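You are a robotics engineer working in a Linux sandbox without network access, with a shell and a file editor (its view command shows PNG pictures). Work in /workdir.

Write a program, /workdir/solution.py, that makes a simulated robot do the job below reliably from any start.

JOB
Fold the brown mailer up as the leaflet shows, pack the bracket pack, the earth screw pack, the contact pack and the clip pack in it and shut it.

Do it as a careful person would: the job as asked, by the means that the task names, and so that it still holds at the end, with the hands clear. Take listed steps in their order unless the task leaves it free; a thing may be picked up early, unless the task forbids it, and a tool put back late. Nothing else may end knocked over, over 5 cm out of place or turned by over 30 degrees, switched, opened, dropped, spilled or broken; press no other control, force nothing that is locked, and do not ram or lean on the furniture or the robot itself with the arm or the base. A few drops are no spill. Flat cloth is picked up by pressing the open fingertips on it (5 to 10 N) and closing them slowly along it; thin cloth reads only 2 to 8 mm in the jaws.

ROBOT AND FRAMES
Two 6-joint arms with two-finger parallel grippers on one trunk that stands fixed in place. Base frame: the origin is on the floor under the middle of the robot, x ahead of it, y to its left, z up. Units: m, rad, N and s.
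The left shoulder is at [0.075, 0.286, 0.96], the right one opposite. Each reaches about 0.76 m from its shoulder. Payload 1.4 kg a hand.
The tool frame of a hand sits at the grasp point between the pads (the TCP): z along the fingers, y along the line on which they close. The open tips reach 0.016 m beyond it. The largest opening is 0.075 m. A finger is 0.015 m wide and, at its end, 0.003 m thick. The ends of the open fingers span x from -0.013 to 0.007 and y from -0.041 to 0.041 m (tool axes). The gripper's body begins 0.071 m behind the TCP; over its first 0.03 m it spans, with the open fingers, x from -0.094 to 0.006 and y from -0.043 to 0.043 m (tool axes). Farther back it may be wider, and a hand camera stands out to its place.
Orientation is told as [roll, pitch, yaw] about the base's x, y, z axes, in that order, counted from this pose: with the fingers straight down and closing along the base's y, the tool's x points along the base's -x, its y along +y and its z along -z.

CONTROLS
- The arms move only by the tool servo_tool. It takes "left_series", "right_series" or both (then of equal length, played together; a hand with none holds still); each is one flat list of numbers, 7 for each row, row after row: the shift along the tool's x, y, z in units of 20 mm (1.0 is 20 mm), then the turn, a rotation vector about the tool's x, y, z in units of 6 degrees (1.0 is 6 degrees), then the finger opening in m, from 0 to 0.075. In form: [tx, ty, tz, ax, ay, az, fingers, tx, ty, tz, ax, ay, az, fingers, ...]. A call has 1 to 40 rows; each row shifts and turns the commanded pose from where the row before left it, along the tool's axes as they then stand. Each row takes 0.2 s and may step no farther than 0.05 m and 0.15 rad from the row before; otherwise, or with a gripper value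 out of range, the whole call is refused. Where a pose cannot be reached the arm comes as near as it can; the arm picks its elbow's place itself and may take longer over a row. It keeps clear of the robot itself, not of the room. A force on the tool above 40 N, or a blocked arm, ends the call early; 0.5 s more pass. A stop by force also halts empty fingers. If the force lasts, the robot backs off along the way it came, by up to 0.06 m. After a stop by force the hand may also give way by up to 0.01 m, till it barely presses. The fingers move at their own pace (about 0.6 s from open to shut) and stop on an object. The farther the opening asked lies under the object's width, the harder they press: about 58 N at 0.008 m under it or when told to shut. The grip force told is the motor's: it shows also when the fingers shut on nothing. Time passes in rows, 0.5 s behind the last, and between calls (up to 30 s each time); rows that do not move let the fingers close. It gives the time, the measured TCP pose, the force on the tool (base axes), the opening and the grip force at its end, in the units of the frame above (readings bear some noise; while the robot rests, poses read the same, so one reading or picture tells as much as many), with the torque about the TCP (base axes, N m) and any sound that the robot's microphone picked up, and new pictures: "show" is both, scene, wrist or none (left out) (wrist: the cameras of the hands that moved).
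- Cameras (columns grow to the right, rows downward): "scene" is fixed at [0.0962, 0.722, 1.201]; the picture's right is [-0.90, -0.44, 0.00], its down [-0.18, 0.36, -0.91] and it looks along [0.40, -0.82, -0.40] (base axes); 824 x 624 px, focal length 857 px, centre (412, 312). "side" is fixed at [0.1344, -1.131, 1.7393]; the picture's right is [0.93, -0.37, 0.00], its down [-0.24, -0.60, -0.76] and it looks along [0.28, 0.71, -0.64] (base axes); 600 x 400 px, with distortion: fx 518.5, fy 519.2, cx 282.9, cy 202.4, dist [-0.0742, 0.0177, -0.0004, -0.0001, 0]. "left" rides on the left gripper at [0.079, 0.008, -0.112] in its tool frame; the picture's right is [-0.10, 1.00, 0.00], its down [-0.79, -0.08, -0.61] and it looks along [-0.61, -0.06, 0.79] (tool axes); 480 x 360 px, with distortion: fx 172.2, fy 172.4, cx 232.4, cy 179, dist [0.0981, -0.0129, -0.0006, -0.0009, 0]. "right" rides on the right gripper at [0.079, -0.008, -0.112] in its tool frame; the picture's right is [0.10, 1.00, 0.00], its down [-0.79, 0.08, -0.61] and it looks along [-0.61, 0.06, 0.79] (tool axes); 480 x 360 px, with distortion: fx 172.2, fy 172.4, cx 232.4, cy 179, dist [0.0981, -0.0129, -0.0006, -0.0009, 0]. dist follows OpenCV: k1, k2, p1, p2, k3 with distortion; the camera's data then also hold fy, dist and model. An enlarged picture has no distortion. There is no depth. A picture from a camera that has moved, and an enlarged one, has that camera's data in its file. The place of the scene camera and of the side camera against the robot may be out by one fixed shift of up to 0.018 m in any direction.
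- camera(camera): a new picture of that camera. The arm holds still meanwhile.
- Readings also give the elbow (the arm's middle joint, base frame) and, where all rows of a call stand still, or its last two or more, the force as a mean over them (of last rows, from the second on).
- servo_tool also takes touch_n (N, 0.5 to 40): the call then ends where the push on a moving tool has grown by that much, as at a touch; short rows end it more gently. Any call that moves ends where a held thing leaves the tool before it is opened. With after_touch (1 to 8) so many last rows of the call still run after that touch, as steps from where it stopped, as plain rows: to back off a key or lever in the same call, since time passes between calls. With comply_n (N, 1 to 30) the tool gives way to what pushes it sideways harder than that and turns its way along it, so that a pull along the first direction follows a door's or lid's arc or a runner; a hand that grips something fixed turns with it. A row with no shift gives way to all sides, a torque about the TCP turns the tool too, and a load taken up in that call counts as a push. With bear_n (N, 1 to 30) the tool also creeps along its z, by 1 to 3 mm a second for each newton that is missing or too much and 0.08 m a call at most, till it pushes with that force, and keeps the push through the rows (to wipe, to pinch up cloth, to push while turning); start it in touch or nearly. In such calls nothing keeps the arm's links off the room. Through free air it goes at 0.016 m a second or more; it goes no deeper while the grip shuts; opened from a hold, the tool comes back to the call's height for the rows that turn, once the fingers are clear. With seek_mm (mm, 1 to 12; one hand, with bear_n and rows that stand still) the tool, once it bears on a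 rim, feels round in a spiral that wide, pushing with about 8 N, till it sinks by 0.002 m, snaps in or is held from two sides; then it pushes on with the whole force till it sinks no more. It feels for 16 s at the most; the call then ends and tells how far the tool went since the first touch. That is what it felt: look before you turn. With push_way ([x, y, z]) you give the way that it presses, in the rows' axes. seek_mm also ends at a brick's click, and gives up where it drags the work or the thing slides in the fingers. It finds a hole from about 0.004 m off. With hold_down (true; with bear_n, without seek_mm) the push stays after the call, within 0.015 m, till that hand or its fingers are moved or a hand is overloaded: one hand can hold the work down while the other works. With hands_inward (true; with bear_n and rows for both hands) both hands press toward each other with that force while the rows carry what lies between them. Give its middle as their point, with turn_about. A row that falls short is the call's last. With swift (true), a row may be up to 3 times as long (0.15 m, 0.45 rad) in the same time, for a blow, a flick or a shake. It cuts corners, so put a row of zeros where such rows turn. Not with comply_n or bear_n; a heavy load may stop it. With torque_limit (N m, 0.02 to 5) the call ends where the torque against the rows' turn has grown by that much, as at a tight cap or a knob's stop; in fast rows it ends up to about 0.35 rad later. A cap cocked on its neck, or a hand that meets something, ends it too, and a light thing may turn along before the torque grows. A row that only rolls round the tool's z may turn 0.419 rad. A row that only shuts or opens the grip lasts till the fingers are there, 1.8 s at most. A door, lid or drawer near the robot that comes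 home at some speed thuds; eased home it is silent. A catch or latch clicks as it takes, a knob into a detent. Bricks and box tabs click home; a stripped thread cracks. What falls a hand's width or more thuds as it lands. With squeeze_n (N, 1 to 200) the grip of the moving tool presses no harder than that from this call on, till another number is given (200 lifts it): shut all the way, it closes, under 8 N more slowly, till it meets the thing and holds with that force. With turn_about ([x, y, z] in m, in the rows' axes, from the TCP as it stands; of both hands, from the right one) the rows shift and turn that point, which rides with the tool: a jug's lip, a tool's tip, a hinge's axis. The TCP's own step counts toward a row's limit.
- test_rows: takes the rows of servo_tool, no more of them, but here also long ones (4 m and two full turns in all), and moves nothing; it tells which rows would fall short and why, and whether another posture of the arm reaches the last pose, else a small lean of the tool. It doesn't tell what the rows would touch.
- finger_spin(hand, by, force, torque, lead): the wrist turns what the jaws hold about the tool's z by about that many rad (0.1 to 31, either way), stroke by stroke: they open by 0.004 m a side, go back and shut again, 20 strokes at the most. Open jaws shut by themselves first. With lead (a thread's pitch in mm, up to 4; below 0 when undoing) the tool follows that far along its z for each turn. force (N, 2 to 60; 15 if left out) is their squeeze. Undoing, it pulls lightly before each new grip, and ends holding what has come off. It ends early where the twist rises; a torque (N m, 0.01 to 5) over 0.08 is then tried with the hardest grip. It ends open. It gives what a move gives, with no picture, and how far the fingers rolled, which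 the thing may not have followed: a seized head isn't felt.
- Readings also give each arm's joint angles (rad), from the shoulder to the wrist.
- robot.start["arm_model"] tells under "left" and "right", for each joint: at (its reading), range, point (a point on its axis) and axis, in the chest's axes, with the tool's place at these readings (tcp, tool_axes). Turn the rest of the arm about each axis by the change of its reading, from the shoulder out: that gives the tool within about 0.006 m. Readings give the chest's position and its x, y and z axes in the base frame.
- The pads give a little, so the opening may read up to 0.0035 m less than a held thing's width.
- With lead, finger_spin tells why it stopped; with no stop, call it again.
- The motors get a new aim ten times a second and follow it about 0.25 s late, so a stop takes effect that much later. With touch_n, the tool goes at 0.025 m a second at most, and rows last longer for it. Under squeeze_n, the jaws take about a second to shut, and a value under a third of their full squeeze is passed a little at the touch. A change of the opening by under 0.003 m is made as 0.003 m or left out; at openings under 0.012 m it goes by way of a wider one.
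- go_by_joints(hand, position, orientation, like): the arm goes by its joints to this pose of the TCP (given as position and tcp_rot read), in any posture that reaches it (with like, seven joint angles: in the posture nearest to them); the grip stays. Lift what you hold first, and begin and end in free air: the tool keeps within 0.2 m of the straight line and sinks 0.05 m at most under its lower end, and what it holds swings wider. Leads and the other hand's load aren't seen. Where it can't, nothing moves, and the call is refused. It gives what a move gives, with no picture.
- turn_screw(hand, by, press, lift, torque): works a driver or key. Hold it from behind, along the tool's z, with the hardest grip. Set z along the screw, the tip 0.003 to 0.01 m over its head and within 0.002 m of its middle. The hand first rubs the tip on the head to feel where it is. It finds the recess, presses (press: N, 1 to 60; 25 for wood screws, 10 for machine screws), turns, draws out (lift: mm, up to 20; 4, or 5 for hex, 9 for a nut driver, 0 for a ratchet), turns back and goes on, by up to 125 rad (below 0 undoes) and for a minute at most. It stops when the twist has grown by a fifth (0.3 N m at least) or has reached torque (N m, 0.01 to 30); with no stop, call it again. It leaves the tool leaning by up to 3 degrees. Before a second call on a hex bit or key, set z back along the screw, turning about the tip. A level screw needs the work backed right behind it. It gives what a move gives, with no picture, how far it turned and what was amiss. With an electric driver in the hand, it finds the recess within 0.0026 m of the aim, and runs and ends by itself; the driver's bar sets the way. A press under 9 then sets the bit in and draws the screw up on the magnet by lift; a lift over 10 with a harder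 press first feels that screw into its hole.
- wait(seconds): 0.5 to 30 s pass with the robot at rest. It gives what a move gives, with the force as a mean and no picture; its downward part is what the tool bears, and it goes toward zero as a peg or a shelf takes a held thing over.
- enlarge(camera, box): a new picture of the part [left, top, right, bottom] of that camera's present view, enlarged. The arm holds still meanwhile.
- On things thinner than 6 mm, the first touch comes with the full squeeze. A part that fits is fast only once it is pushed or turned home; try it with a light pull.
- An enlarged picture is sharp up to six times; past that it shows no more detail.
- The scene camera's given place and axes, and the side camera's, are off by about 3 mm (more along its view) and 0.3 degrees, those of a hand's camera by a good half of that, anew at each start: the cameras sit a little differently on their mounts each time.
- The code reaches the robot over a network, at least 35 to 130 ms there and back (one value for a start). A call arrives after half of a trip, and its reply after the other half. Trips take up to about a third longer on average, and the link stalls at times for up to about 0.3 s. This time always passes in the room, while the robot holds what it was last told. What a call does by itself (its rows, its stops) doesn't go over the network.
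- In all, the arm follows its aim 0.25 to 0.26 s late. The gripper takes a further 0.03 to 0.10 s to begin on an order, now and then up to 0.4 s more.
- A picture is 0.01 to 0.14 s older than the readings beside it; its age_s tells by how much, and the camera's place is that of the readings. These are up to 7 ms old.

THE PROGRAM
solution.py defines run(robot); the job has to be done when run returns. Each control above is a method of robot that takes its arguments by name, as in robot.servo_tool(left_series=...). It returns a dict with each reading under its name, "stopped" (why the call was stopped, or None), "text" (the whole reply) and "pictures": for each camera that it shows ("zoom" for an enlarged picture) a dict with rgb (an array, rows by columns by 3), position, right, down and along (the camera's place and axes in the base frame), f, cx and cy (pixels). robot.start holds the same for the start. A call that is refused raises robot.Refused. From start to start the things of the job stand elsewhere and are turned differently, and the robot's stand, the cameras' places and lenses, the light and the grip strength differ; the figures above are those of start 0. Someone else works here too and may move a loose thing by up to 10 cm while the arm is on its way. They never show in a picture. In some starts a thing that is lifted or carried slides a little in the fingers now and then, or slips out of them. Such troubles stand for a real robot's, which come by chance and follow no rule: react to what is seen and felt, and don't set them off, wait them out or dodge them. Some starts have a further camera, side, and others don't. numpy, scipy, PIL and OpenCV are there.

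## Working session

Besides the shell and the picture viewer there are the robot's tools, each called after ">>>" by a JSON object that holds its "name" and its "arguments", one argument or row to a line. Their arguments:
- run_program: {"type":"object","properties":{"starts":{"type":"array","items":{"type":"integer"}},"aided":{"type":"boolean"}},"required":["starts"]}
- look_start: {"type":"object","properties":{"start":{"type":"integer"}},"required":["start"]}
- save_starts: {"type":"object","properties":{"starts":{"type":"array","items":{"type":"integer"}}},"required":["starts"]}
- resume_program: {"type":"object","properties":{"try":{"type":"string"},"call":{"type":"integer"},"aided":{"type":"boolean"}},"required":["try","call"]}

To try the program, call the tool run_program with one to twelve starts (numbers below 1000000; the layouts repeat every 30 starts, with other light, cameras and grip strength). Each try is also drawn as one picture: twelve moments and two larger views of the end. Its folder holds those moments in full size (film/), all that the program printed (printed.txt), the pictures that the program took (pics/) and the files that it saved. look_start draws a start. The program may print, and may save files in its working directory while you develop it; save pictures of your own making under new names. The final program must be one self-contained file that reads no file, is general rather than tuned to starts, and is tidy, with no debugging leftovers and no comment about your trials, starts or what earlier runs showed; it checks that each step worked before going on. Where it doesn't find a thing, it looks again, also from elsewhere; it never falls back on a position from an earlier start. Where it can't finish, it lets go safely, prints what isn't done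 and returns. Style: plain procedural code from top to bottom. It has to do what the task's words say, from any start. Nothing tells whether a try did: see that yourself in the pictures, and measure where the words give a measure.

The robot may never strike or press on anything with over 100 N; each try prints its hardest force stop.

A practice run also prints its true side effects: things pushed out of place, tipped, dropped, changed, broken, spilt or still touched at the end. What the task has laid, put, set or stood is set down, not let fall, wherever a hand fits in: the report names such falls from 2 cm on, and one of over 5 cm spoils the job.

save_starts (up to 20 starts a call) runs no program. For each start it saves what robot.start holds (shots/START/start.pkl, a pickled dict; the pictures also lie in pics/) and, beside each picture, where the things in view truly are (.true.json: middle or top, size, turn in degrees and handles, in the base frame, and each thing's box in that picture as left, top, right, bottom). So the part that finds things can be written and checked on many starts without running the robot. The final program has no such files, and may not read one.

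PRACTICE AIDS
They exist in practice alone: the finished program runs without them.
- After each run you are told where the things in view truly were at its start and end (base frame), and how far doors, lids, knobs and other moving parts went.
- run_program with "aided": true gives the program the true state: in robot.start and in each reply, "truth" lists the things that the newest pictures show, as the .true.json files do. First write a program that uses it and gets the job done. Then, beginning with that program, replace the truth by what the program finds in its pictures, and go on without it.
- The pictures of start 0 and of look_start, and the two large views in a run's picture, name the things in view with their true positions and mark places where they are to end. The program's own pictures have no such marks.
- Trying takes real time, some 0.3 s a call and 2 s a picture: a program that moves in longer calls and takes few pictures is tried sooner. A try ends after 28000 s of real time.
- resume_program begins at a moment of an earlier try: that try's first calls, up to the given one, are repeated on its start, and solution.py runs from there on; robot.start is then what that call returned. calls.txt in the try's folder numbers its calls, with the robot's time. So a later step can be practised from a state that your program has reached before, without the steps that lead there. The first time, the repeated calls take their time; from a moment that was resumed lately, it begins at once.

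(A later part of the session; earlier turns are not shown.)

```bash
cd /workdir && cat src/a_model.py
```

```text
import cv2
import numpy as np
from scipy.optimize import least_squares
from scipy.spatial.distance import cdist
from scipy.spatial.transform import Rotation

HANDS = ('left', 'right')
SIDE = {'left': 1, 'right': -1}
OTHER = {'left': 'right', 'right': 'left'}
DOWN = np.diag([-1.0, 1.0, -1.0])
TABLE = 0.740
TABLE_DEPTH = 0.55
OPEN = 0.075
G = {}
ARM = {}


class Stuck(Exception):
    """A step could not be done."""


# ---------------------------------------------------------------- geometry

def cos(deg):
    return np.cos(np.radians(deg))


def sin(deg):
    return np.sin(np.radians(deg))


def expr(v):
    return cv2.Rodrigues(np.asarray(v, float))[0]


def logr(R):
    return Rotation.from_matrix(R).as_rotvec()


def rx(deg):
    return expr([np.radians(deg), 0, 0])


def ry(deg):
    return expr([0, np.radians(deg), 0])


def rz(deg):
    return expr([0, 0, np.radians(deg)])


def wrapped(deg, period=360):
    return (deg + period / 2) % period - period / 2


def square(M):
    u, _, v = np.linalg.svd(np.array(M, float).T)
    return u @ v


# ---------------------------------------------------------------- the mailer
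# Box frame, in mm: origin under the middle of the base, x towards the lid, y to the left.

def rect(x0, x1, y0, y1):
    return [(x0, y0), (x1, y0), (x1, y1), (x0, y1)]


def die_cut():
    """Each panel of the flat blank: parent, point and axis of its crease, outline."""
    tuck = [(244.2, 87), (282, 87), (293, 84), (301, 76), (304, 65)]
    cut = {'base': (None, (0, 0), (0, 0, 1), rect(-61.5, 61.5, -103.2, 103.2)),
           'front wall': ('base', (-61.5, 0), (0, 1, 0), rect(-124.6, -61.5, -100, 100)),
           'back wall': ('base', (61.5, 0), (0, -1, 0), rect(61.5, 124.6, -100, 100)),
           'lid': ('back wall', (124.6, 0), (0, -1, 0), rect(124.6, 244.2, -92.3, 92.3)),
           'tuck flap': ('lid', (244.2, 0), (0, -1, 0), tuck + [(x, -y) for x, y in tuck[::-1]])}
    ear = [(65.5, 100), (122.8, 100), (121, 134), (107.5, 156.8), (69, 156.8), (65.5, 153)]
    wing = [(127, 92.2), (131, 106), (141, 120), (158, 133.5), (180, 146), (220.5, 146), (238.5, 92.2)]
    for h, g in SIDE.items():
        for name, parent, y0, outline in (
                ('front ear', 'front wall', 100, [(-x, y) for x, y in ear]),
                ('back ear', 'back wall', 100, ear),
                ('outer wall', 'base', 103.2, rect(-63.5, 63.5, 103.2, 166.3)),
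                ('wall top', h + ' outer wall', 166.3, rect(-59.5, 59.5, 166.3, 173)),
                ('inner wall', h + ' wall top', 173, [(-59.5, 173), (59.5, 173), (56, 233.5), (-56, 233.5)]),
                ('lid wing', 'lid', 92.2, wing)):
            cut[h + ' ' + name] = (parent, (0, g * y0), (g, 0, 0), [(x, g * y) for x, y in outline])
    return cut


PANELS = die_cut()

# The estimate X (covariance G['cov']): the base's x, y and yaw, the angle of each crease, and for each
# arm its joint offsets, its shift, its camera's mount and the slack left at its latest picture.
BOX = [0, 1, 2]
CREASE = {name: 2 + i for i, name in enumerate(PANELS) if i}
FIRST = {h: 19 + 21 * i for i, h in enumerate(HANDS)}
ARM_SIGMA = np.repeat([0.035, 0.035, 0.012, 0.0012, 0.003, 0.0006, 0.002], 3)
X = np.zeros(61)


def frames(x):
    """For each panel the rotation and shift that take its flat mid-plane (m) to the base frame."""
    out = {'base': (expr([0, 0, x[2]]), np.array([x[0], x[1], TABLE + 0.0015]))}
    for name, i in CREASE.items():
        parent, point, axis, _ = PANELS[name]
        R, t = out[parent]
        Q, c = expr(np.multiply(axis, x[i])), np.array([*point, 0]) / 1000
        out[name] = R @ Q, t + R @ (c - Q @ c)
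    return out


def angle(name):
    return np.degrees(X[CREASE[name]])


def box_axes():
    return expr([0, 0, X[2]])


def to_world(xyz):
    return np.array([X[0], X[1], TABLE]) + box_axes() @ xyz / 1000


def to_box(p):
    return (p - [X[0], X[1], TABLE]) @ box_axes() * 1000


# ---------------------------------------------------------------- the arms

JOINTS = [0, 1, 3, 4, 5, 6]
STIFFNESS = np.array([80, 80, 80, 10, 10, 10.0])
LAG = np.array([8, 27, 16, 24, 21, 15]) * 1e-3
PLAY = np.array([3, 2, 1, 3, 2.5, 3]) * 1e-3


def load_arms(start):
    chest = np.array(start['chest position'])
    for h in HANDS:
        m = start['arm_model'][h]
        axis = np.array(m['axis'])[JOINTS]
        ARM[h] = dict(at=np.array(m['at'])[JOINTS], range=np.array(m['range'])[JOINTS],
                      point=np.array(m['point'])[JOINTS] + chest, tcp=np.array(m['tcp']) + chest,
                      axis=axis / np.linalg.norm(axis, axis=1)[:, None], R=square(m['tool_axes']))


def fk(h, q, more=False):
    """Tool pose at these joint angles; with more, also the Jacobian and the joints' places."""
    a = ARM[h]
    R, t, axes, points = np.eye(3), np.zeros(3), [], []
    for w, c, d in zip(a['axis'], a['point'], q - a['at']):
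        axes.append(R @ w)
        points.append(R @ c + t)
        Q = expr(w * d)
        R, t = R @ Q, t + R @ (c - Q @ c)
    p = R @ a['tcp'] + t
    if not more:
        return p, R @ a['R']
    axes, points = np.array(axes), np.array(points)
    return p, R @ a['R'], np.vstack([np.cross(axes, p - points).T, axes.T]), points


def ik(h, p, R, q, spare=0.0):
    """Joint angles near q for a tool pose, keeping spare rad off the joints' ends, and how far they fall short."""
    low, high = ARM[h]['range'].T + spare * np.array([[1, 1, 5, 1, 1, 1], [-1] * 6])
    q = np.clip(q, low, high)
    for _ in range(60):
        p0, R0, J, _ = fk(h, q, True)
        e = np.r_[p - p0, 0.1 * logr(R @ R0.T)]
        J[3:] *= 0.1
        pull = J.T @ e
        J[:, ((q <= low) & (pull < 0)) | ((q >= high) & (pull > 0))] = 0
        d = np.linalg.solve(J.T @ J + (1e-6 + 0.01 * e @ e) * np.eye(6), J.T @ e)
        q = np.clip(q + d / max(1, np.abs(d).max() / 0.3), low, high)
        if np.abs(d).max() < 2e-5:
            break
    return q, np.linalg.norm(e)


def read(h):
    r = G['last']
    return np.array(r[h + '_position'], float), Rotation.from_euler('xyz', r[h + '_tcp_rot']).as_matrix() @ DOWN


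def motor(h):
    return ik(h, *read(h), np.array(G['last'][h + '_joint angles'])[JOINTS])[0]


def opening(h):
    return min(OPEN, G['last'][h + '_gripper_width'])


def true_pose(h, q, x=X):
    """Where the tool really is at these motor angles."""
    e = x[FIRST[h]:]
    p, R = fk(h, q + e[:6] - PLAY * ARM[h]['way'])
    return p + e[6:9] + e[15:18], expr(e[18:21]) @ R


def motor_for(h, p, R, q):
    e = X[FIRST[h]:]
    slack = e[:6] - PLAY * ARM[h]['way']
    q, short = ik(h, p - e[6:9] - e[15:18], expr(-e[18:21]) @ R, q + slack, 0.07)
    return q - slack, short


def where(h):
    return true_pose(h, motor(h))


def aim(h):
    return true_pose(h, ARM[h]['q'])


def call(name, **args):
    reply = getattr(G['robot'], name)(**args)
    G['last'].update(reply)
    G['clicks'] = G.get('clicks', 0) + sum(line.count('click') for line in reply['text'].splitlines() if 'heard' in line)
    return reply


def begin(robot):
    G.update(robot=robot, last=dict(robot.start))
    load_arms(robot.start)
    X[:] = 0
    X[0] = 0.4
    G['cov'] = np.diag(np.r_[0.1, 0.1, 1.0, [0.003] * 16, ARM_SIGMA, ARM_SIGMA] ** 2)
    for h, a in ARM.items():
        a.update(cmd=read(h), sure=False, q=motor(h), home=motor(h), way=np.zeros(6), bias=np.zeros(6), lag=LAG, load=np.zeros(6), push=np.zeros(4),
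                 w=min(OPEN, robot.start[h + '_gripper_width']))
```

```bash
cd /workdir && cat src/c_move.py
```

```text
# ---------------------------------------------------------------- moving
# A waypoint is (position, rotation, opening, push). The push is a force (N, base axes) at a fingertip,
# followed by that tip's place across the tool; it is made by aiming the soft joints beyond the pose.

NO_PUSH = np.zeros(4)


def between(a, b, n):
    turn = logr(a[1].T @ b[1])
    return [(a[0] + (b[0] - a[0]) * i / n, a[1] @ expr(turn * i / n)) for i in range(1, n + 1)]


def steps_between(a, b, step, turn):
    return int(np.ceil(max(np.linalg.norm(b[0] - a[0]) / step, np.linalg.norm(logr(a[1].T @ b[1])) / turn, 1)))


def send(commands, **options):
    """Plays each hand's list of commanded (position, rotation, opening). Tells whether it ran to its end."""
    rows, poses = {h: [] for h in commands}, {h: [ARM[h]['cmd']] for h in commands}
    for i in range(max(map(len, commands.values()))):
        goal = {h: c[min(i, len(c) - 1)] for h, c in commands.items()}
        n = max(steps_between(poses[h][-1], goal[h], 0.048, 0.145) for h in commands)
        for h in commands:
            for p, R in between(poses[h][-1], goal[h], n):
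                p0, R0 = poses[h][-1]
                rows[h].append([*((p - p0) @ R0 / 0.02), *(logr(R0.T @ R) / np.radians(6)), goal[h][2]])
                poses[h].append((p, R))
    for i in range(0, len(rows[h]), 40):
        reply = call('servo_tool', **{h + '_series': np.ravel(rows[h][i:i + 40]).tolist() for h in commands}, **options)
        if reply['stopped'] or 'out of reach' in reply['text'] or 'short by' in reply['text']:
            G['stop'] = reply['text']
            for h in HANDS if reply['stopped'] else commands:
                ARM[h].update(cmd=read(h), sure=False)
            for h in commands:
                ARM[h].update(q=motor(h), way=np.zeros(6), load=np.zeros(6), push=NO_PUSH)
            return False
        for h in commands:
            ARM[h]['cmd'] = poses[h][i:i + 41][-1]
    return True


def command(h):
    """The pose to ask for, so that the arm gets to its aim against its friction and pushes as wanted."""
    a = ARM[h]
    _, R, J, _ = fk(h, a['q'], True)
    force = a['push'][:3]
    torque = J.T @ np.r_[force, np.cross(R @ (-0.002, a['push'][3], 0.016), force)]
    return (*fk(h, a['q'] + a['lag'] * a['way'] + a['bias'] + a['load'] + torque / STIFFNESS), a['w'])


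def plan(h, waypoints, step, turn, unload=False):
    a = ARM[h]
    path, last = [], (*aim(h), a['w'], a['push'])
    for b in waypoints:
        n = max(steps_between(last, b, step, turn), int(np.ceil(np.linalg.norm(b[3] - last[3]) / 4)))
        path += [(p, R, b[2], last[3] + (b[3] - last[3]) * (i + 1) / n) for i, (p, R) in enumerate(between(last, b, n))]
        last = b
    commands, load = [], a['load']
    for i, (p, R, w, push) in enumerate(path):
        q, short = motor_for(h, p, R, a['q'])
        G['short'] = max(G.get('short', 0), short)
        a.update(way=np.clip(a['way'] + (q - a['q']) / 0.003, -1, 1), q=q, w=w, push=push)
        if unload:
            a['load'] = load * (1 - (i + 1) / len(path))
        commands.append(command(h))
    return commands


def go(h, *waypoints, step=0.03, turn=0.13, unload=False, still=0, **options):
    commands = plan(h, waypoints, step, turn, unload)
    return send({h: commands + commands[-1:] * still}, **options)


def go_both(waypoints, step=0.03, turn=0.13, **options):
    return send({h: plan(h, w, step, turn) for h, w in waypoints.items()}, **options)


def settle_command(h):
    """A stop resets the commanded pose; a move by the joints, in free air, makes it known again."""
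    p, R = ARM[h]['cmd']
    try:
        call('go_by_joints', hand=h, position=p.tolist(), like=G['last'][h + '_joint angles'],
             orientation=Rotation.from_matrix(R @ DOWN).as_euler('xyz').tolist())
        ARM[h].update(sure=True, bias=np.zeros(6))
    except G['robot'].Refused:
        pass


def learn(h):
    """Learns from where the tool has come to rest, in free air, how far each joint trails its command."""
    a = ARM[h]
    error = np.clip(a['q'] - motor(h), -0.015, 0.015) * (np.abs(a['way']) > 0.9)
    a['bias'] = np.clip(a['bias'] + 0.3 * error, -0.015, 0.015)
    a['lag'] = np.clip(a['lag'] + 0.3 * error * a['way'], 0.3 * LAG, 1.7 * LAG)


def reach(h, *waypoints, step=0.03, tolerance=1.0):
    """Goes through free air and eases in at the last waypoint, to within tolerance (m) if it can."""
    a = ARM[h]
    if not a['sure'] and go(h, waypoints[0], step=step):
        settle_command(h)
    commands = plan(h, waypoints, step, 0.13)
    before = commands[-2] if len(commands) > 1 else a['cmd']
    ease = between(before, commands[-1], 10)
    if not send({h: commands[:-1] + [(*ease[i], a['w']) for i in (5, 8, 9, 9)]}):
        return False
    learn(h)
    for _ in range(4):
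        if np.linalg.norm(where(h)[0] - aim(h)[0]) < tolerance:
            break
        error = a['q'] - motor(h)
        a['way'] = np.where(np.abs(error) > 0.003, np.sign(error), a['way'])
        send({h: [command(h)] * 2})
        learn(h)
    return True


def take_up(h, limit):
    """Aims the joints farther by what they have fallen behind under a load, adding up to limit newtons in all."""
    a = ARM[h]
    load = a['load'] + 0.7 * (a['q'] - motor(h))
    J = fk(h, a['q'], True)[2][:3]
    force = np.linalg.norm(np.linalg.solve(J / STIFFNESS @ J.T, J @ load))
    a['load'] = load * min(1, limit / (force + 1e-6))
    G['force'] = force  # dev


def follow(h, waypoints, limit=6, step=0.015, tries=1):
    """Goes from waypoint to waypoint against a load, adding up to limit newtons to keep to them."""
    for waypoint in waypoints:
        for _ in range(tries):
            if not go(h, waypoint, step=step):
                return False
            take_up(h, limit)
            note('follow %.1f' % G['force'], h)
            if np.linalg.norm(where(h)[0] - aim(h)[0]) < 0.004:
                break
    return True


def lean(h, roll, pitch, yaw):
    """A tool rotation told in the box frame for the left hand; the right hand's is its mirror image."""
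    return box_axes() @ rx(SIDE[h] * roll) @ ry(pitch) @ rz(SIDE[h] * yaw) @ DOWN


def pitched(h, pitch, roll, yaw):
    """Like lean, but the hand is rolled sideways first and then pitched."""
    return box_axes() @ ry(pitch) @ rx(SIDE[h] * roll) @ rz(SIDE[h] * yaw) @ DOWN


def tip(h, finger, w):
    return np.array([-0.002, SIDE[h] * finger * (w / 2 + 0.0015), 0.015])


def spot(h, xyz, turn, w=0.0, finger=0, push=(0, 0, 0)):
    """The waypoint that puts a fingertip (finger 1 or -1; 0 is midway) at xyz, mirrored for the right hand."""
    mirror = np.array([1, SIDE[h], 1])
    R = turn if np.ndim(turn) == 2 else lean(h, *turn)
    t = tip(h, finger, w)
    corner = 0.004 * abs(R[2, 0]) + 0.0015 * abs(R[2, 1])
    return to_world(mirror * xyz) + (0, 0, corner) - R @ t, R, w, np.r_[box_axes() @ (mirror * push), t[1]]


def tip_place(h, finger=0):
    p, R = where(h)
    return to_box(p + R @ tip(h, finger, G['last'][h + '_gripper_width'])) * (1, SIDE[h], 1)


def press(h, xy, turn, w=0.0, force=22, above=80):
    """Holds the card down on the table."""
    reach(h, spot(h, (*xy, above), turn, w), spot(h, (*xy, 14), turn, w), tolerance=0.003)
    go(h, spot(h, (*xy, 1), turn, w), step=0.004)
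    ARM[h]['q'] = motor(h)
    go(h, (*aim(h), w, np.array([0, 0, -force, 0])))


def let_go(h, back=0.06, up=0.0):
    (p, R), w = aim(h), ARM[h]['w']
    go(h, (p, R, w, NO_PUSH), (p + (0, 0, 0.012), R, w, NO_PUSH), (p - back * R[:, 2] + (0, 0, 0.012 + up), R, w, NO_PUSH))


def fixed(h, xyz, turn=(0, 0, 0)):
    """A waypoint told in the base frame for the left hand, with open fingers."""
    g = SIDE[h]
    return np.multiply(xyz, (1, g, 1)), rx(g * turn[0]) @ ry(turn[1]) @ rz(g * turn[2]) @ DOWN, OPEN, NO_PUSH


def parked(h):
    return fixed(h, (0.3, 0.36, 0.98))


def swing(h, waypoint):
    """Waypoints along the straight line to this one, on which the hand turns the way that its joints allow."""
    p, q = aim(h)[0], ARM[h]['q']
    goal = motor_for(h, *waypoint[:2], ARM[h]['home'])[0]
    return [(p + s * (waypoint[0] - p), true_pose(h, q + s * (goal - q))[1], *waypoint[2:]) for s in (0.25, 0.5, 0.75)] + [waypoint]


def park(h):
    go(h, *swing(h, parked(h)))


def peek(h, xyz=(-50, 170, 130), turn=(-15, -10, -30)):
    """Looks at the mailer, which may have shifted, from this place; failing that, from farther off."""
    disturb(6, 3)
    for place, way in ((xyz, turn), ((-70, 190, 200), (-20, -25, -25)), ((-110, 200, 280), (0, -15, -20))):
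        reach(h, *swing(h, spot(h, place, way, OPEN)))
        if look(h):
            return
    raise Stuck('the mailer is not seen in the shape expected')


# Balls (x, y, z and radius in mm, tool axes) that cover the hand with its camera, and each of its fingers.
HAND_BALLS = [(86, 0, -123, 24), (-44, 0, -120, 32), (-44, 0, -180, 40)] + [(x, y, -80, 24) for x in (-15, -73) for y in (-26, 26)]
FINGER_BALLS = [(-2, 2, 10, 5), (-10, 4, -8, 11), (-28, 10, -42, 22)]


def room(waypoint, points):
    """How far (m) the hand stays from these points, the robot's body, the table, the wall and the leaflet's corner."""
    p, R, w, _ = waypoint
    balls = np.array(HAND_BALLS + [(x, g * (y + 500 * w), z, r) for x, y, z, r in FINGER_BALLS for g in (1, -1)]) / 1000
    centres = p + balls[:, :3] @ R.T
    x, y, z = centres.T
    wall = G['front'] + TABLE_DEPTH
    gaps = [cdist(centres, points).min(1), np.linalg.norm(np.maximum([x - 0.17, np.abs(y) - 0.46, np.abs(z - 0.85) - 0.04], 0), axis=0),
            np.where(balls[:, 3] > 0.02, z - TABLE, 1), wall - x, np.maximum(wall - 0.17 + 0.25 * (z - TABLE) - x, y + 0.12)]
    return (np.min(gaps, 0) - balls[:, 3]).min()


def ease(h, waypoints, points):
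    """1 where the hand gets through these waypoints with room and joint travel to spare; 0 or less where it doesn't."""
    low, high = ARM[h]['range'].T
    q, least = ARM[h]['home'], min(1, min(room(waypoint, points) for waypoint in waypoints) / 0.012)
    for p, R, _, _ in waypoints:
        if least > -1:
            q, short = motor_for(h, p, R, q)
            least = min(least, ((np.minimum(q - low, high - q) - (0, 0, 0.3, 0, 0, 0)).min() - 0.06) / 0.25 - 100 * short)
    return least
```

```bash
cd /workdir && cat src/e_fold.py
```

```text
# ---------------------------------------------------------------- folding

# Places of the mailer (x, y, yaw). For work behind its right side it is turned away from the leaflet.
SQUARE, TURNED_LEFT, TURNED_RIGHT = (0.415, 0.0, 0), (0.418, 0.0, 5), (0.4, 0.0, -12)
BESIDE = (-70, 190, 170), (-20, -30, -20)


def flat_place():
    """Where the flat blank lies wholly on the table, with its lid turned away from the leaflet."""
    return np.clip(G['front'] + 0.2, 0.36, 0.40), -0.02, 22


def drag_stroke(h, contact, goal, z, force=0):
    """Waypoints that keep the shut fingertips on one spot of the blank while it goes to the goal."""
    start, places = X[BOX], []
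    for share in np.linspace(0, 1, 5):
        X[BOX] = start + share * (goal - start)
        places.append(to_world((*contact, z)))
    X[BOX] = start
    R, ways = fixed(h, (0, 0, 0), (-6, 0, -15))[1], np.gradient(places, axis=0)
    return [(p - R @ tip(h, 0, 0), R, 0.0, force * np.r_[0.4 * way[:2] / (np.linalg.norm(way) + 0.001), -1, 0]) for p, way in zip(places, ways)]


def drag_contacts(goal):
    """Two spots of the blank, far apart, that the two hands can follow to the goal; None if there are none."""
    spots = [(x, g * y) for x, y in ((-95, 20), (-95, 80), (-30, 140), (30, 140), (0, 200), (95, 80), (150, 60), (210, 60), (270, 50)) for g in (1, -1)]
    points, options = obstacles(mailer=False), {h: [] for h in HANDS}
    for h in HANDS:
        for contact in spots:
            stroke = drag_stroke(h, contact, goal, 3)[::2]
            path = np.array([waypoint[0] for waypoint in stroke])
            if path[:, 0].min() > G['front'] + 0.03:
                options[h].append((ease(h, stroke, points), contact, path[:, 1]))
    pairs = [(min(a[0], b[0], 0.6) + np.linalg.norm(np.subtract(a[1], b[1])) / 1000, a[1], b[1]) for a in options['left'] for b in options['right']
             if min(a[0], b[0]) > 0 and (a[2] - b[2]).min() > 0.17 and np.linalg.norm(np.subtract(a[1], b[1])) > 240]
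    return dict(zip(HANDS, max(pairs)[1:])) if pairs else None


def overlook():
    disturb(15, 8)
    for h in HANDS:
        park(OTHER[h])
        reach(h, *swing(h, fixed(h, (0.3, 0.1, 0.97))))
        if look(h, spread=0.15, turn=72):
            return
    raise Stuck('the blank is not seen')


def drag_blank(x, y, yaw):
    """Slides the flat blank to this place, stroke by stroke, with both hands' fingertips pressed on it."""
    for _ in range(10):
        overlook()
        turn = wrapped(yaw - np.degrees(X[2]))
        if np.hypot(x - X[0], y - X[1]) < 0.018 and abs(turn) < 6:
            return
        # A blank that has far to turn is turned about its middle, well clear of the wall and the leaflet.
        middle = to_world((70, 0, 0))[:2]
        if abs(turn) < 70:
            target = (x, y) + rz(yaw)[:2, 0] * 0.07
        else:
            target = np.array([min(x + 0.05, G['front'] + 0.2), 0.06])
            turn = np.clip(turn, -65, 65) * (np.linalg.norm(target - middle) < 0.07)
        for share in (1, 0.7, 0.45, 0.25):
            yaw_next = np.degrees(X[2]) + share * turn
            goal = np.r_[middle + share * (target - middle) - rz(yaw_next)[:2, 0] * 0.07, np.radians(yaw_next)]
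            contacts = drag_contacts(goal)
            if contacts:
                break
        else:
            break
        print(share, contacts)  # dev
        for h in HANDS:
            reach(h, *swing(h, drag_stroke(h, contacts[h], goal, 120)[0]))
        was = X[BOX]
        disturb(3, 1)
        if not look('left') or np.linalg.norm(X[:2] - was[:2]) > 0.02:
            continue
        for z, step in ((12, 0.03), (1, 0.004)):
            go_both({h: drag_stroke(h, contacts[h], goal, z)[:1] for h in HANDS}, step=step)
        strokes = {h: drag_stroke(h, contacts[h], goal, 3, 8) for h in HANDS}
        go_both({h: [(*stroke[0][:3], np.array([0, 0, -8, 0]))] + stroke for h, stroke in strokes.items()}, step=0.012)
        note('dragged', 'left'); note('dragged', 'right')
        X[BOX] = was + 0.9 * (goal - was)
        for h in HANDS:
            ARM[h]['q'] = motor(h)
        go_both({h: [(aim(h)[0] + (0, 0, z), aim(h)[1], 0.0, NO_PUSH) for z in (0, 0.02, 0.14)] for h in HANDS})
    raise Stuck('the blank could not be slid into place')


def pinch_fold(h, start, crease, outward, turn, outer, most, goal, length=63.0):
    """One fingertip holds the card down inside a crease while the other finger, beyond the flap's edge, folds it over.

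    The flap stands at start degrees; crease is a point on its crease and outward the way it pointed when flat. The hand
    rolls by most degrees and closes until the flap sticks or gets to goal degrees. Gives the angle that it got to."""
    gap = min(45, 70 - length * cos(start) - 1.5 * sin(start))
    first = np.interp(start, (0, 10, 40), (-3, -1, 3))
    axis = np.cross(box_axes() @ (outward[0], SIDE[h] * outward[1], 0), (0, 0, 1))

    def rolled(deg, z, w, force=0, asked=None):
        anchor = np.subtract(crease, np.multiply(outward, gap + 1.5))
        p, R, _, push = spot(h, (*anchor, z), expr(axis * np.radians(deg)) @ lean(h, *turn), w, -outer, (0, 0, -force))
        return p, R, w if asked is None else asked, push * (1, 1, 1, 0.7 if deg < -2 else 1)

    def width(fold, deg):
        radius = length if fold - deg < 90 else gap * sin(deg) / sin(fold - deg)
        return (gap * cos(deg) + radius * cos(fold - deg) + 1.5 - 0.1 * gap) / 1000

    height = length * sin(start)
    reach(h, rolled(first, height + 60, OPEN), rolled(first, height + 22, OPEN))
    look(h)
    reach(h, rolled(first, height + 11, OPEN), step=0.01, tolerance=0.002)
    note('above', h, -outer)
    go(h, rolled(first, 3, OPEN), step=0.008 if height > 10 else 0.003)
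    go(h, rolled(first, 3, OPEN, 16))
    note('down', h, -outer)
    flat = start < 8
    go(h, rolled(first, 3, 0.072, 20, 0.045 if flat else 0.06), still=5, squeeze_n=16 if flat else 11)
    note('squeeze', h, -outer)
    deg, least = first, max(0.006, width(goal, most))
    for _ in range(14):
        w, was = opening(h), deg
        if w < least + 0.002 or (start < 15 and w < 0.05):
            break
        deg = min(most, deg + 9)
        ran = go(h, rolled(deg, 3, w - 0.002, 22, max(least, w - 0.008)), turn=0.05, step=0.006)
        note('%.0f' % deg, h, -outer)
        if not ran or (was == most and opening(h) > w - 0.0025):
            break
    w = opening(h)
    call('wait', seconds=3)
    folds = np.arange(deg, 175)
    got = folds[np.argmin([abs(width(fold, deg) - w) for fold in folds])] if w < 0.05 else deg + 10
    if start < 15 and w < 0.05:
        got = 25
    go(h, rolled(deg, 3, w, 12), *[rolled(deg, 3, v, 10) for v in np.arange(w + 0.005, OPEN, 0.005)], rolled(deg, 3, OPEN, 10),
       squeeze_n=200)
    note('open', h, -outer)
    go(h, rolled(6, 3, OPEN, 10), rolled(6, 3, OPEN), rolled(6, 30, OPEN))
    reach(h, rolled(6, 90, OPEN))
    note('done', h, -outer)
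    return got


def fold_front_wall(h='left'):
    goal = 143
    for _ in range(12):
        start = angle('front wall')
        if start > 77:
            return
        got = pinch_fold(h, start, (-61.5, 65), (-1, 0), (-22, 0, -90), -1, 40 if start > 40 else 44, goal)
        goal += 4 * (start > 60)
        expect('front wall', max(start, 0.57 * (got - 9)), 12)
        for name in ('left front ear', 'right front ear'):
            expect(name, 0, 1 + 2 * (got > 125))
        peek(h, (-50, 110, 130), (-10, 0, -80))
        mark('front')
    raise Stuck('the front wall does not stay up')


def arc(hinge, sign, deg, radius, out):
    """The x and z of a point out mm behind a flap that stands at deg on a crease across x."""
    return hinge + sign * (radius * cos(deg) + out * sin(deg)), 1.5 + radius * sin(deg) - out * cos(deg)


def on_front_wall(h, z=18, w=0.0, down=0, deg=None, y=45, roll=-25):
    """The waypoint that has the standing front wall between the fingers."""
    deg = deg or angle('front wall')
    x, z = arc(-61.5, -1, deg, z, 0)
    return spot(h, (x, y, z), pitched(h, deg - 90, roll, -90), w, 0, (0, 0, -down))


def on_wall_middle(h, z=18, w=0.0):
    return on_front_wall(h, z, w, y=0, roll=-5)


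def on_side_wall(h, z=18, w=0.0, down=0):
    return spot(h, (-20, 100.2, z + 14), pitched(h, -33, 0, 0), w, 0, (0, 0, -down))


def take_wall(h, on_wall):
    """Takes a standing wall between the fingers, after a look from above it."""
    for _ in range(5):
        reach(h, *swing(h, on_wall(h, 140, 0.04)), on_wall(h, 115, 0.04))
        was = X[:2].copy()
        disturb(3, 1)
        if not look(h):
            peek(h)
        elif np.linalg.norm(X[:2] - was) < 0.02:
            reach(h, on_wall(h, 72, 0.04))
            reach(h, on_wall(h, 18, 0.04), step=0.015, tolerance=0.002)
            go(h, on_wall(h), still=5, squeeze_n=50 if on_wall is on_side_wall else 35)
            note('grip', h)
            if 0.0005 < opening(h) < 0.014:
                return
            leave_wall(h, on_wall)
    raise Stuck('the mailer could not be taken by its wall')


def leave_wall(h, on_wall):
    go(h, on_wall(h))
    go(h, on_wall(h, 18, 0.03), still=2, squeeze_n=200)
    go(h, on_wall(h, 110, 0.03))


def raised(waypoint, mm=2):
    return waypoint[0] + (0, 0, mm / 1000), *waypoint[1:]


def carry(h, on_wall, x, y, yaw):
    """Slides the mailer, held by a wall, to this place."""
    start, goal = X[BOX], np.array([x, y, np.radians(yaw)])
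    if np.linalg.norm((goal - start) / (0.008, 0.015, 0.05)) > 1:
        path = []
        for share in np.linspace(0, 1, 7):
            X[BOX] = start + share * (goal - start)
            path.append(raised(on_wall(h)))
        go(h, *path, on_wall(h), step=0.015)


def tipped(waypoint, deg):
    """The waypoint carried along when the blank is tipped up on the ends of its right flaps."""
    p, R, w, push = waypoint
    foot, Q = to_world((56, -233, 0)), expr(box_axes() @ (0.883, 0.469, 0) * np.radians(deg))
    return foot + Q @ (p - foot), Q @ R, w, push


def fork_back_wall(h, tilt=32, gap=0.024):
    """The other hand tips the blank up, this one gets the tuck flap's edge between its fingers and swings the lid over."""
    o = OTHER[h]

    def fork(deg, y=62, w=gap):
        roll = np.interp(deg, (5, 25, 60, 90), (-90, -80, -80, -90))
        x, z = arc(61.5, 1, deg, 195, 0)
        psi = np.interp(deg, (30, 60, 90, 120, 145), (3, -12, -38, -50, -52))
        R = box_axes() @ ry(-np.interp(deg, (0, 100, 154), (0, 100, 126))) @ rz(SIDE[h] * psi) @ rx(SIDE[h] * roll) @ DOWN
        return spot(h, (x, y, z), R, w)

    held = raised(on_wall_middle(o))
    go(o, *[tipped(held, tilt * i / 4) for i in range(1, 5)], step=0.02)
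    note('tilt', o)
    reach(h, spot(h, (230, 230, 260), (-45, -20, 0), OPEN), tipped(fork(0, 170, OPEN), tilt), tipped(fork(0, 120, OPEN), tilt))
    note('beside', h)
    go(h, tipped(fork(0, 62, OPEN), tilt), step=0.015)
    note('in', h)
    go(h, tipped(fork(1), tilt), still=2)
    note('fork', h)
    shares = np.linspace(0.1, 1, 10)
    go_both({o: [tipped(held, tilt * (1 - s)) for s in shares], h: [tipped(fork(1 + 27 * s), tilt * (1 - s)) for s in shares]})
    note('level', h)
    leave_wall(o, on_wall_middle)
    note('free', h)
    turn = (-25, -20, -90)
    go(o, spot(o, (-12, -25, 100), turn), spot(o, (8, -25, 40), turn))
    go(o, spot(o, (8, -25, 14), turn), step=0.008)
    press(o, (8, -25), turn, force=16, above=14)
    note('hold', o)
    for degs in ((40, 55), (70, 82, 92)):
        go(h, *[fork(deg) for deg in degs], step=0.025)
        note(degs[-1], h)
    go(h, *[fork(deg) for deg in (80, 65, 50)], step=0.025)
    let_go(o, 0.1)
    press_strip(o)
    for degs in ((70, 90), (105, 120), (132, 142)):
        go(h, *[fork(deg) for deg in degs], step=0.025)
        note(degs[-1], h)
    go(h, *[fork(deg) for deg in range(130, 75, -12)], fork(75, 62, OPEN), step=0.025)
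    note('back', h)
    let_go(h, 0.1)
    go(h, spot(h, (40, 230, 220), (-50, -10, -10), OPEN))


def press_strip(h):
    go(h, spot(h, (-30, 203, 130), (0, -15, 0), 0.048))
    press(h, (-30, 203), (0, -15, 0), 0.048, above=100)
    note('hold', h)


def flatten_back_wall(h, goal=157):
    """The shut fingers reach behind the back wall and press it far past upright, so that it springs back to upright."""
    start = angle('back wall')

    def at(deg, out=5.0, y=65.0, force=0.0):
        x, z = arc(61.5, 1, deg, np.interp(deg, (70, 130), (78, 58)), out)
        turn = [np.interp(deg, (75, 130), ends) for ends in ((30, 22), (-42, -18), (-25, 5))]
        return spot(h, (x, y, z), pitched(h, *turn), 0.0, 0, force * np.array([-sin(deg), 0, cos(deg)]))

    reach(h, spot(h, (110, 210, 170), (-42, 15, -25)), at(start, 35, 150), at(start, 25))
    note('behind', h)
    go(h, *[at(deg, force=np.interp(deg, (80, 130), (1, 3.5))) for deg in np.arange(start, goal - 15, 10)], step=0.012)
    note('push', h)
    follow(h, [at(goal - 8, force=4), at(goal, force=5), at(goal, force=5)], limit=5)
    call('wait', seconds=5)
    go(h, *[at(deg, 8) for deg in np.arange(goal - 8, 86, -10)], at(85, 25), at(85, 35, 150), step=0.015, unload=True)
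    go(h, spot(h, (110, 210, 170), (-42, 15, -25)))
    note('done', h)


def fold_back_wall(h='left'):
    o, goal = OTHER[h], 160
    for _ in range(2):
        park(h)
        take_wall(o, on_wall_middle)
        carry(o, on_wall_middle, *flat_place())
        peek(h, (60, 170, 150), (-15, -10, -40))
        fork_back_wall(h)
        expect('back wall', 73, 8)
        expect('lid', 6, 4)
        peek(h, *BESIDE)
        if angle('back wall') > 45:
            break
        let_go(o, 0.1)
    mark('forked')
    for _ in range(3):
        if not 45 < angle('back wall') < 85:
            break
        flatten_back_wall(h, goal)
        expect('back wall', 88, 5)
        expect('lid', 5, 4)
        for side in HANDS:
            expect(side + ' back ear', -15, 3)
            expect(side + ' front ear', -4, 2)
        peek(h, *BESIDE)
        goal += 3
    let_go(o, 0.1)
    if angle('back wall') < 78:
        raise Stuck('the back wall does not stay up')


def raise_back_wall(h, goal=94):
    """The shut fingers reach behind the lid's wing and push the back wall upright."""
    start, lid = angle('back wall'), angle('lid')

    def at(deg, out, y=122.0):
        x, z = arc(61.5, 1, deg + 0.55 * lid, 138, out)
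        return spot(h, (x, y, z), box_axes() @ rz(20 * SIDE[h]) @ rx(-58 * SIDE[h]) @ DOWN)

    reach(h, spot(h, (60, 230, 170), (-40, -10, 0)), at(start, 45, 190))
    go(h, at(start, 45), *[at(deg, 14) for deg in np.linspace(start, goal, 5)], step=0.02)
    note('push', h)
    go(h, at(78, 14), at(78, 35), at(78, 35, 190), spot(h, (60, 230, 170), (-40, -10, 0)), step=0.02)
    note('done', h)


def sweep_ear(h, end, goal):
    """The shut fingers push an ear round its crease to goal degrees, while the other hand holds the mailer."""
    s = 1 if end == 'back' else -1
    wall, start = angle(end + ' wall'), angle(f'{h} {end} ear')

    def at(deg, out=6.0, up=0.0, force=0.0):
        fold = wall - (np.interp(deg, (0, 60, 150), (0, 0, 10)) if s > 0 else 0) * force / 0.8
        inward, side = np.array([-s * sin(fold), 0, cos(fold)]), np.array([0, 1.0, 0])
        x, z = arc(61.5 * s, s, fold, 24 if s > 0 else 32, 0)
        normal = sin(deg) * side - cos(deg) * inward
        point = (x, 100, z + up) + 40 * (cos(deg) * side + sin(deg) * inward) + out * normal
        if s > 0:
            R = pitched(h, np.interp(deg, (0, 50, 120), (-10, -28, -40)), np.interp(deg, (45, 120), (-48, -20)), 35)
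        else:
            R = pitched(h, np.interp(deg, (60, 150), (-20, -8)), -15, 0)
        return spot(h, point, R, 0.0, 0, -force * normal)

    first = at(start, 22, 6)
    way = box_axes() @ ((0.008, SIDE[h] * 0.045, 0.012) if s > 0 and start < 45 else (0, 0, 0.07))
    reach(h, (first[0] + way + (0, 0, 0.08), *first[1:]), (first[0] + way, *first[1:]), first)
    note('behind', h)
    degs = np.r_[np.arange(start, goal - 25, 12), goal - 20]
    for part in np.array_split(degs, 3):
        go(h, *[at(deg, force=0.8) for deg in part], step=0.012)
        note('%.0f' % part[-1], h)
    follow(h, [at(goal - 8, force=0.8), at(goal, force=0.8), at(goal, force=0.8)], limit=2)
    call('wait', seconds=3)
    go(h, *[at(deg, 10) for deg in np.arange(goal - 15, 70, -15)], at(75, 25), at(75, 25, 40), step=0.015, unload=True)
    note('done', h)
    let_go(h, 0.06)


def fold_ear(h, end):
    name = f'{h} {end} ear'
    for more in (0, 6, 12):
        sweep_ear(h, end, (155 if end == 'back' else 135) + more)
        expect(name, 82, 10)
        expect('back wall', min(angle('back wall'), 75 if end == 'back' else 90), 5)
        peek(h)
        if angle(name) > 68:
            return
    raise Stuck(f'the {name} does not stay in')


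def set_back_wall_upright(h):
    for goal in (94, 98, 103):
        if angle('back wall') < 85:
            raise_back_wall(h, goal)
            expect('back wall', 88, 4)
            peek(h)


def rolled_about(h, waypoint, y, deg):
    """The waypoint carried along when hand h's side of the mailer is raised by deg about the line at y."""
    p, R, w, push = waypoint
    foot, Q = to_world((0, SIDE[h] * y, 0)), expr(box_axes()[:, 0] * np.radians(SIDE[h] * deg))
    return foot + Q @ (p - foot), Q @ R, w, push


def roll_side(h, first, x=-12):
    o = OTHER[h]

    def finger(y, z, roll, w=0.0, push=(0, 0, 0)):
        return spot(h, (x, y, z), pitched(h, np.interp(roll, (-50, -20), (-18, -30)), roll, 0), w, -1, push)

    def outer(deg):
        force = 1.2 * np.array([0, -sin(deg), cos(deg)])
        off = np.interp(deg, (20, 45), (12, 4))
        radius = np.interp(deg, (45, 80), (108, 100))
        return finger(103.2 + radius * cos(deg) + off * sin(deg), 1.5 + radius * sin(deg) - off * cos(deg), -50, np.interp(deg, (60, 90), (0, 0.06)), force)

    def inner(deg):
        radius = np.interp(deg, (90, 130, 180, 181, 225, 260), (34, 35, 42, 35.5, 41, 46))
        y, z = (103.2 if deg <= 180 else 96.5) + radius * cos(deg) + 3 * sin(deg), 64.6 + radius * sin(deg) - 3 * cos(deg)
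        low = np.interp(deg, (90, 135, 180, 225, 260), (55, 50, 42, 24, 16))
        wide = np.interp(deg, (90, 135, 225, 260), (142, 116, 116, 112)) - y
        force = np.interp(deg, (90, 110, 240), (1.2, 3.2, 2.5)) * np.array([0, -sin(deg), cos(deg)])
        drag = np.interp(deg, (120, 150, 220, 250), (0, 1, 1, 0)) * 1.5 * np.array([0, cos(deg), sin(deg)])
        return finger(y, z, -np.degrees(np.arctan2(z - low, wide)), min(OPEN, np.hypot(z - low, wide) / 1000 - 0.003), force + drag)

    held = on_front_wall(o)
    pivot, tilt = (-236, 8) if first else (-105, 12)
    go(o, rolled_about(h, raised(held), pivot, tilt), step=0.015)
    note('tilt', o)
    reach(h, finger(290, 120, -50), finger(275, 25, -50))
    go(h, finger(208, 18, -50), step=0.015)
    note('under', h)
    go_both({h: [outer(20), outer(28)], o: [held, on_front_wall(o, down=12)]}, step=0.012)
    note('level', h)
    for degs in ((40, 52, 64), (76, 88)):
        go(h, *[outer(deg) for deg in degs], step=0.015)
        note(degs[-1], h, -1)
        if degs[0] == 40:
            go(o, on_front_wall(o, down=12, deg=87))
    for degs in ((100, 112, 124), (136, 148, 160), (170, 180), (192, 204, 215), (226, 237), (248,)):
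        go(h, *[inner(deg) for deg in degs], step=0.008, squeeze_n=20)
        note(degs[-1], h, -1)


def latch_side(h, x=-12):
    """Pinches the rolled wall upright and strokes it down until its two tabs click into the base."""
    def astride(y, z, roll, w, down=0):
        return spot(h, (x, y, z), pitched(h, -30, roll, 0), w, 0, (0, 0, -down))

    G['clicks'] = 0
    go(h, astride(93, 16, 0, 0.028), astride(95, 22, 5, 0.024), step=0.006)
    for _ in range(3):
        go(h, astride(96, 24, 5, 0.018), squeeze_n=60)
        go(h, astride(99.8, 24, 0, 0), still=3)
        note('pinch', h)
        go(h, astride(99.8, 24, 0, 0), still=3, squeeze_n=7)
        go(h, astride(99.8, 20, 0, 0, 8), astride(99.8, 15, 0, 0, 12), step=0.002)
        note('stroke', h)
        go(h, astride(99.8, 14, 0, 0.013, 4), astride(99.8, 11, 0, 0.013, 2), step=0.002, squeeze_n=60)
        note('ease', h)
        if G['clicks'] >= 2:
            break
        go(h, astride(96, 14, 0, 0.02))
    go(h, astride(99.8, 18, 0, 0.03), still=2, squeeze_n=200)
    go(h, astride(99.8, 90, 0, 0.03))
    note('open', h)
    return G['clicks'] >= 2


def fold_side(h, first):
    roll_side(h, first)
    latched = latch_side(h)
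    go(OTHER[h], on_front_wall(OTHER[h]))
    if not latched:
        raise Stuck(f'the {h} side wall did not click home')
    for name, deg in (('outer wall', 90), ('wall top', 80), ('inner wall', 100), ('front ear', 90), ('back ear', 90)):
        expect(f'{h} {name}', deg, 1)
    expect('back wall', 89, 2)
    expect('front wall', 88, 2)
    peek(h)


def hold_for(h, on_wall, place):
    """The other hand brings the mailer to this place and holds it there, and this one looks at it."""
    park(h)
    take_wall(OTHER[h], on_wall)
    carry(OTHER[h], on_wall, *place)
    peek(h, *(BESIDE if on_wall is on_side_wall else ()))


def fold_right_ears():
    hold_for('right', on_front_wall, TURNED_RIGHT)
    fold_ear('right', 'back')
    carry('left', on_front_wall, *TURNED_LEFT)
    peek('right')
    fold_ear('right', 'front')
    leave_wall('left', on_front_wall)


def fold_left_ears():
    hold_for('left', on_front_wall, (0.41, 0.0, -7))
    set_back_wall_upright('left')
    fold_ear('left', 'back')
    fold_ear('left', 'front')
    set_back_wall_upright('left')


def fold_left_side():
    carry('right', on_front_wall, *SQUARE)
    peek('left')
    fold_side('left', first=True)
    leave_wall('right', on_front_wall)


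def fold_right_side():
    hold_for('right', on_front_wall, SQUARE)
    fold_side('right', first=False)
    leave_wall('left', on_front_wall)
```

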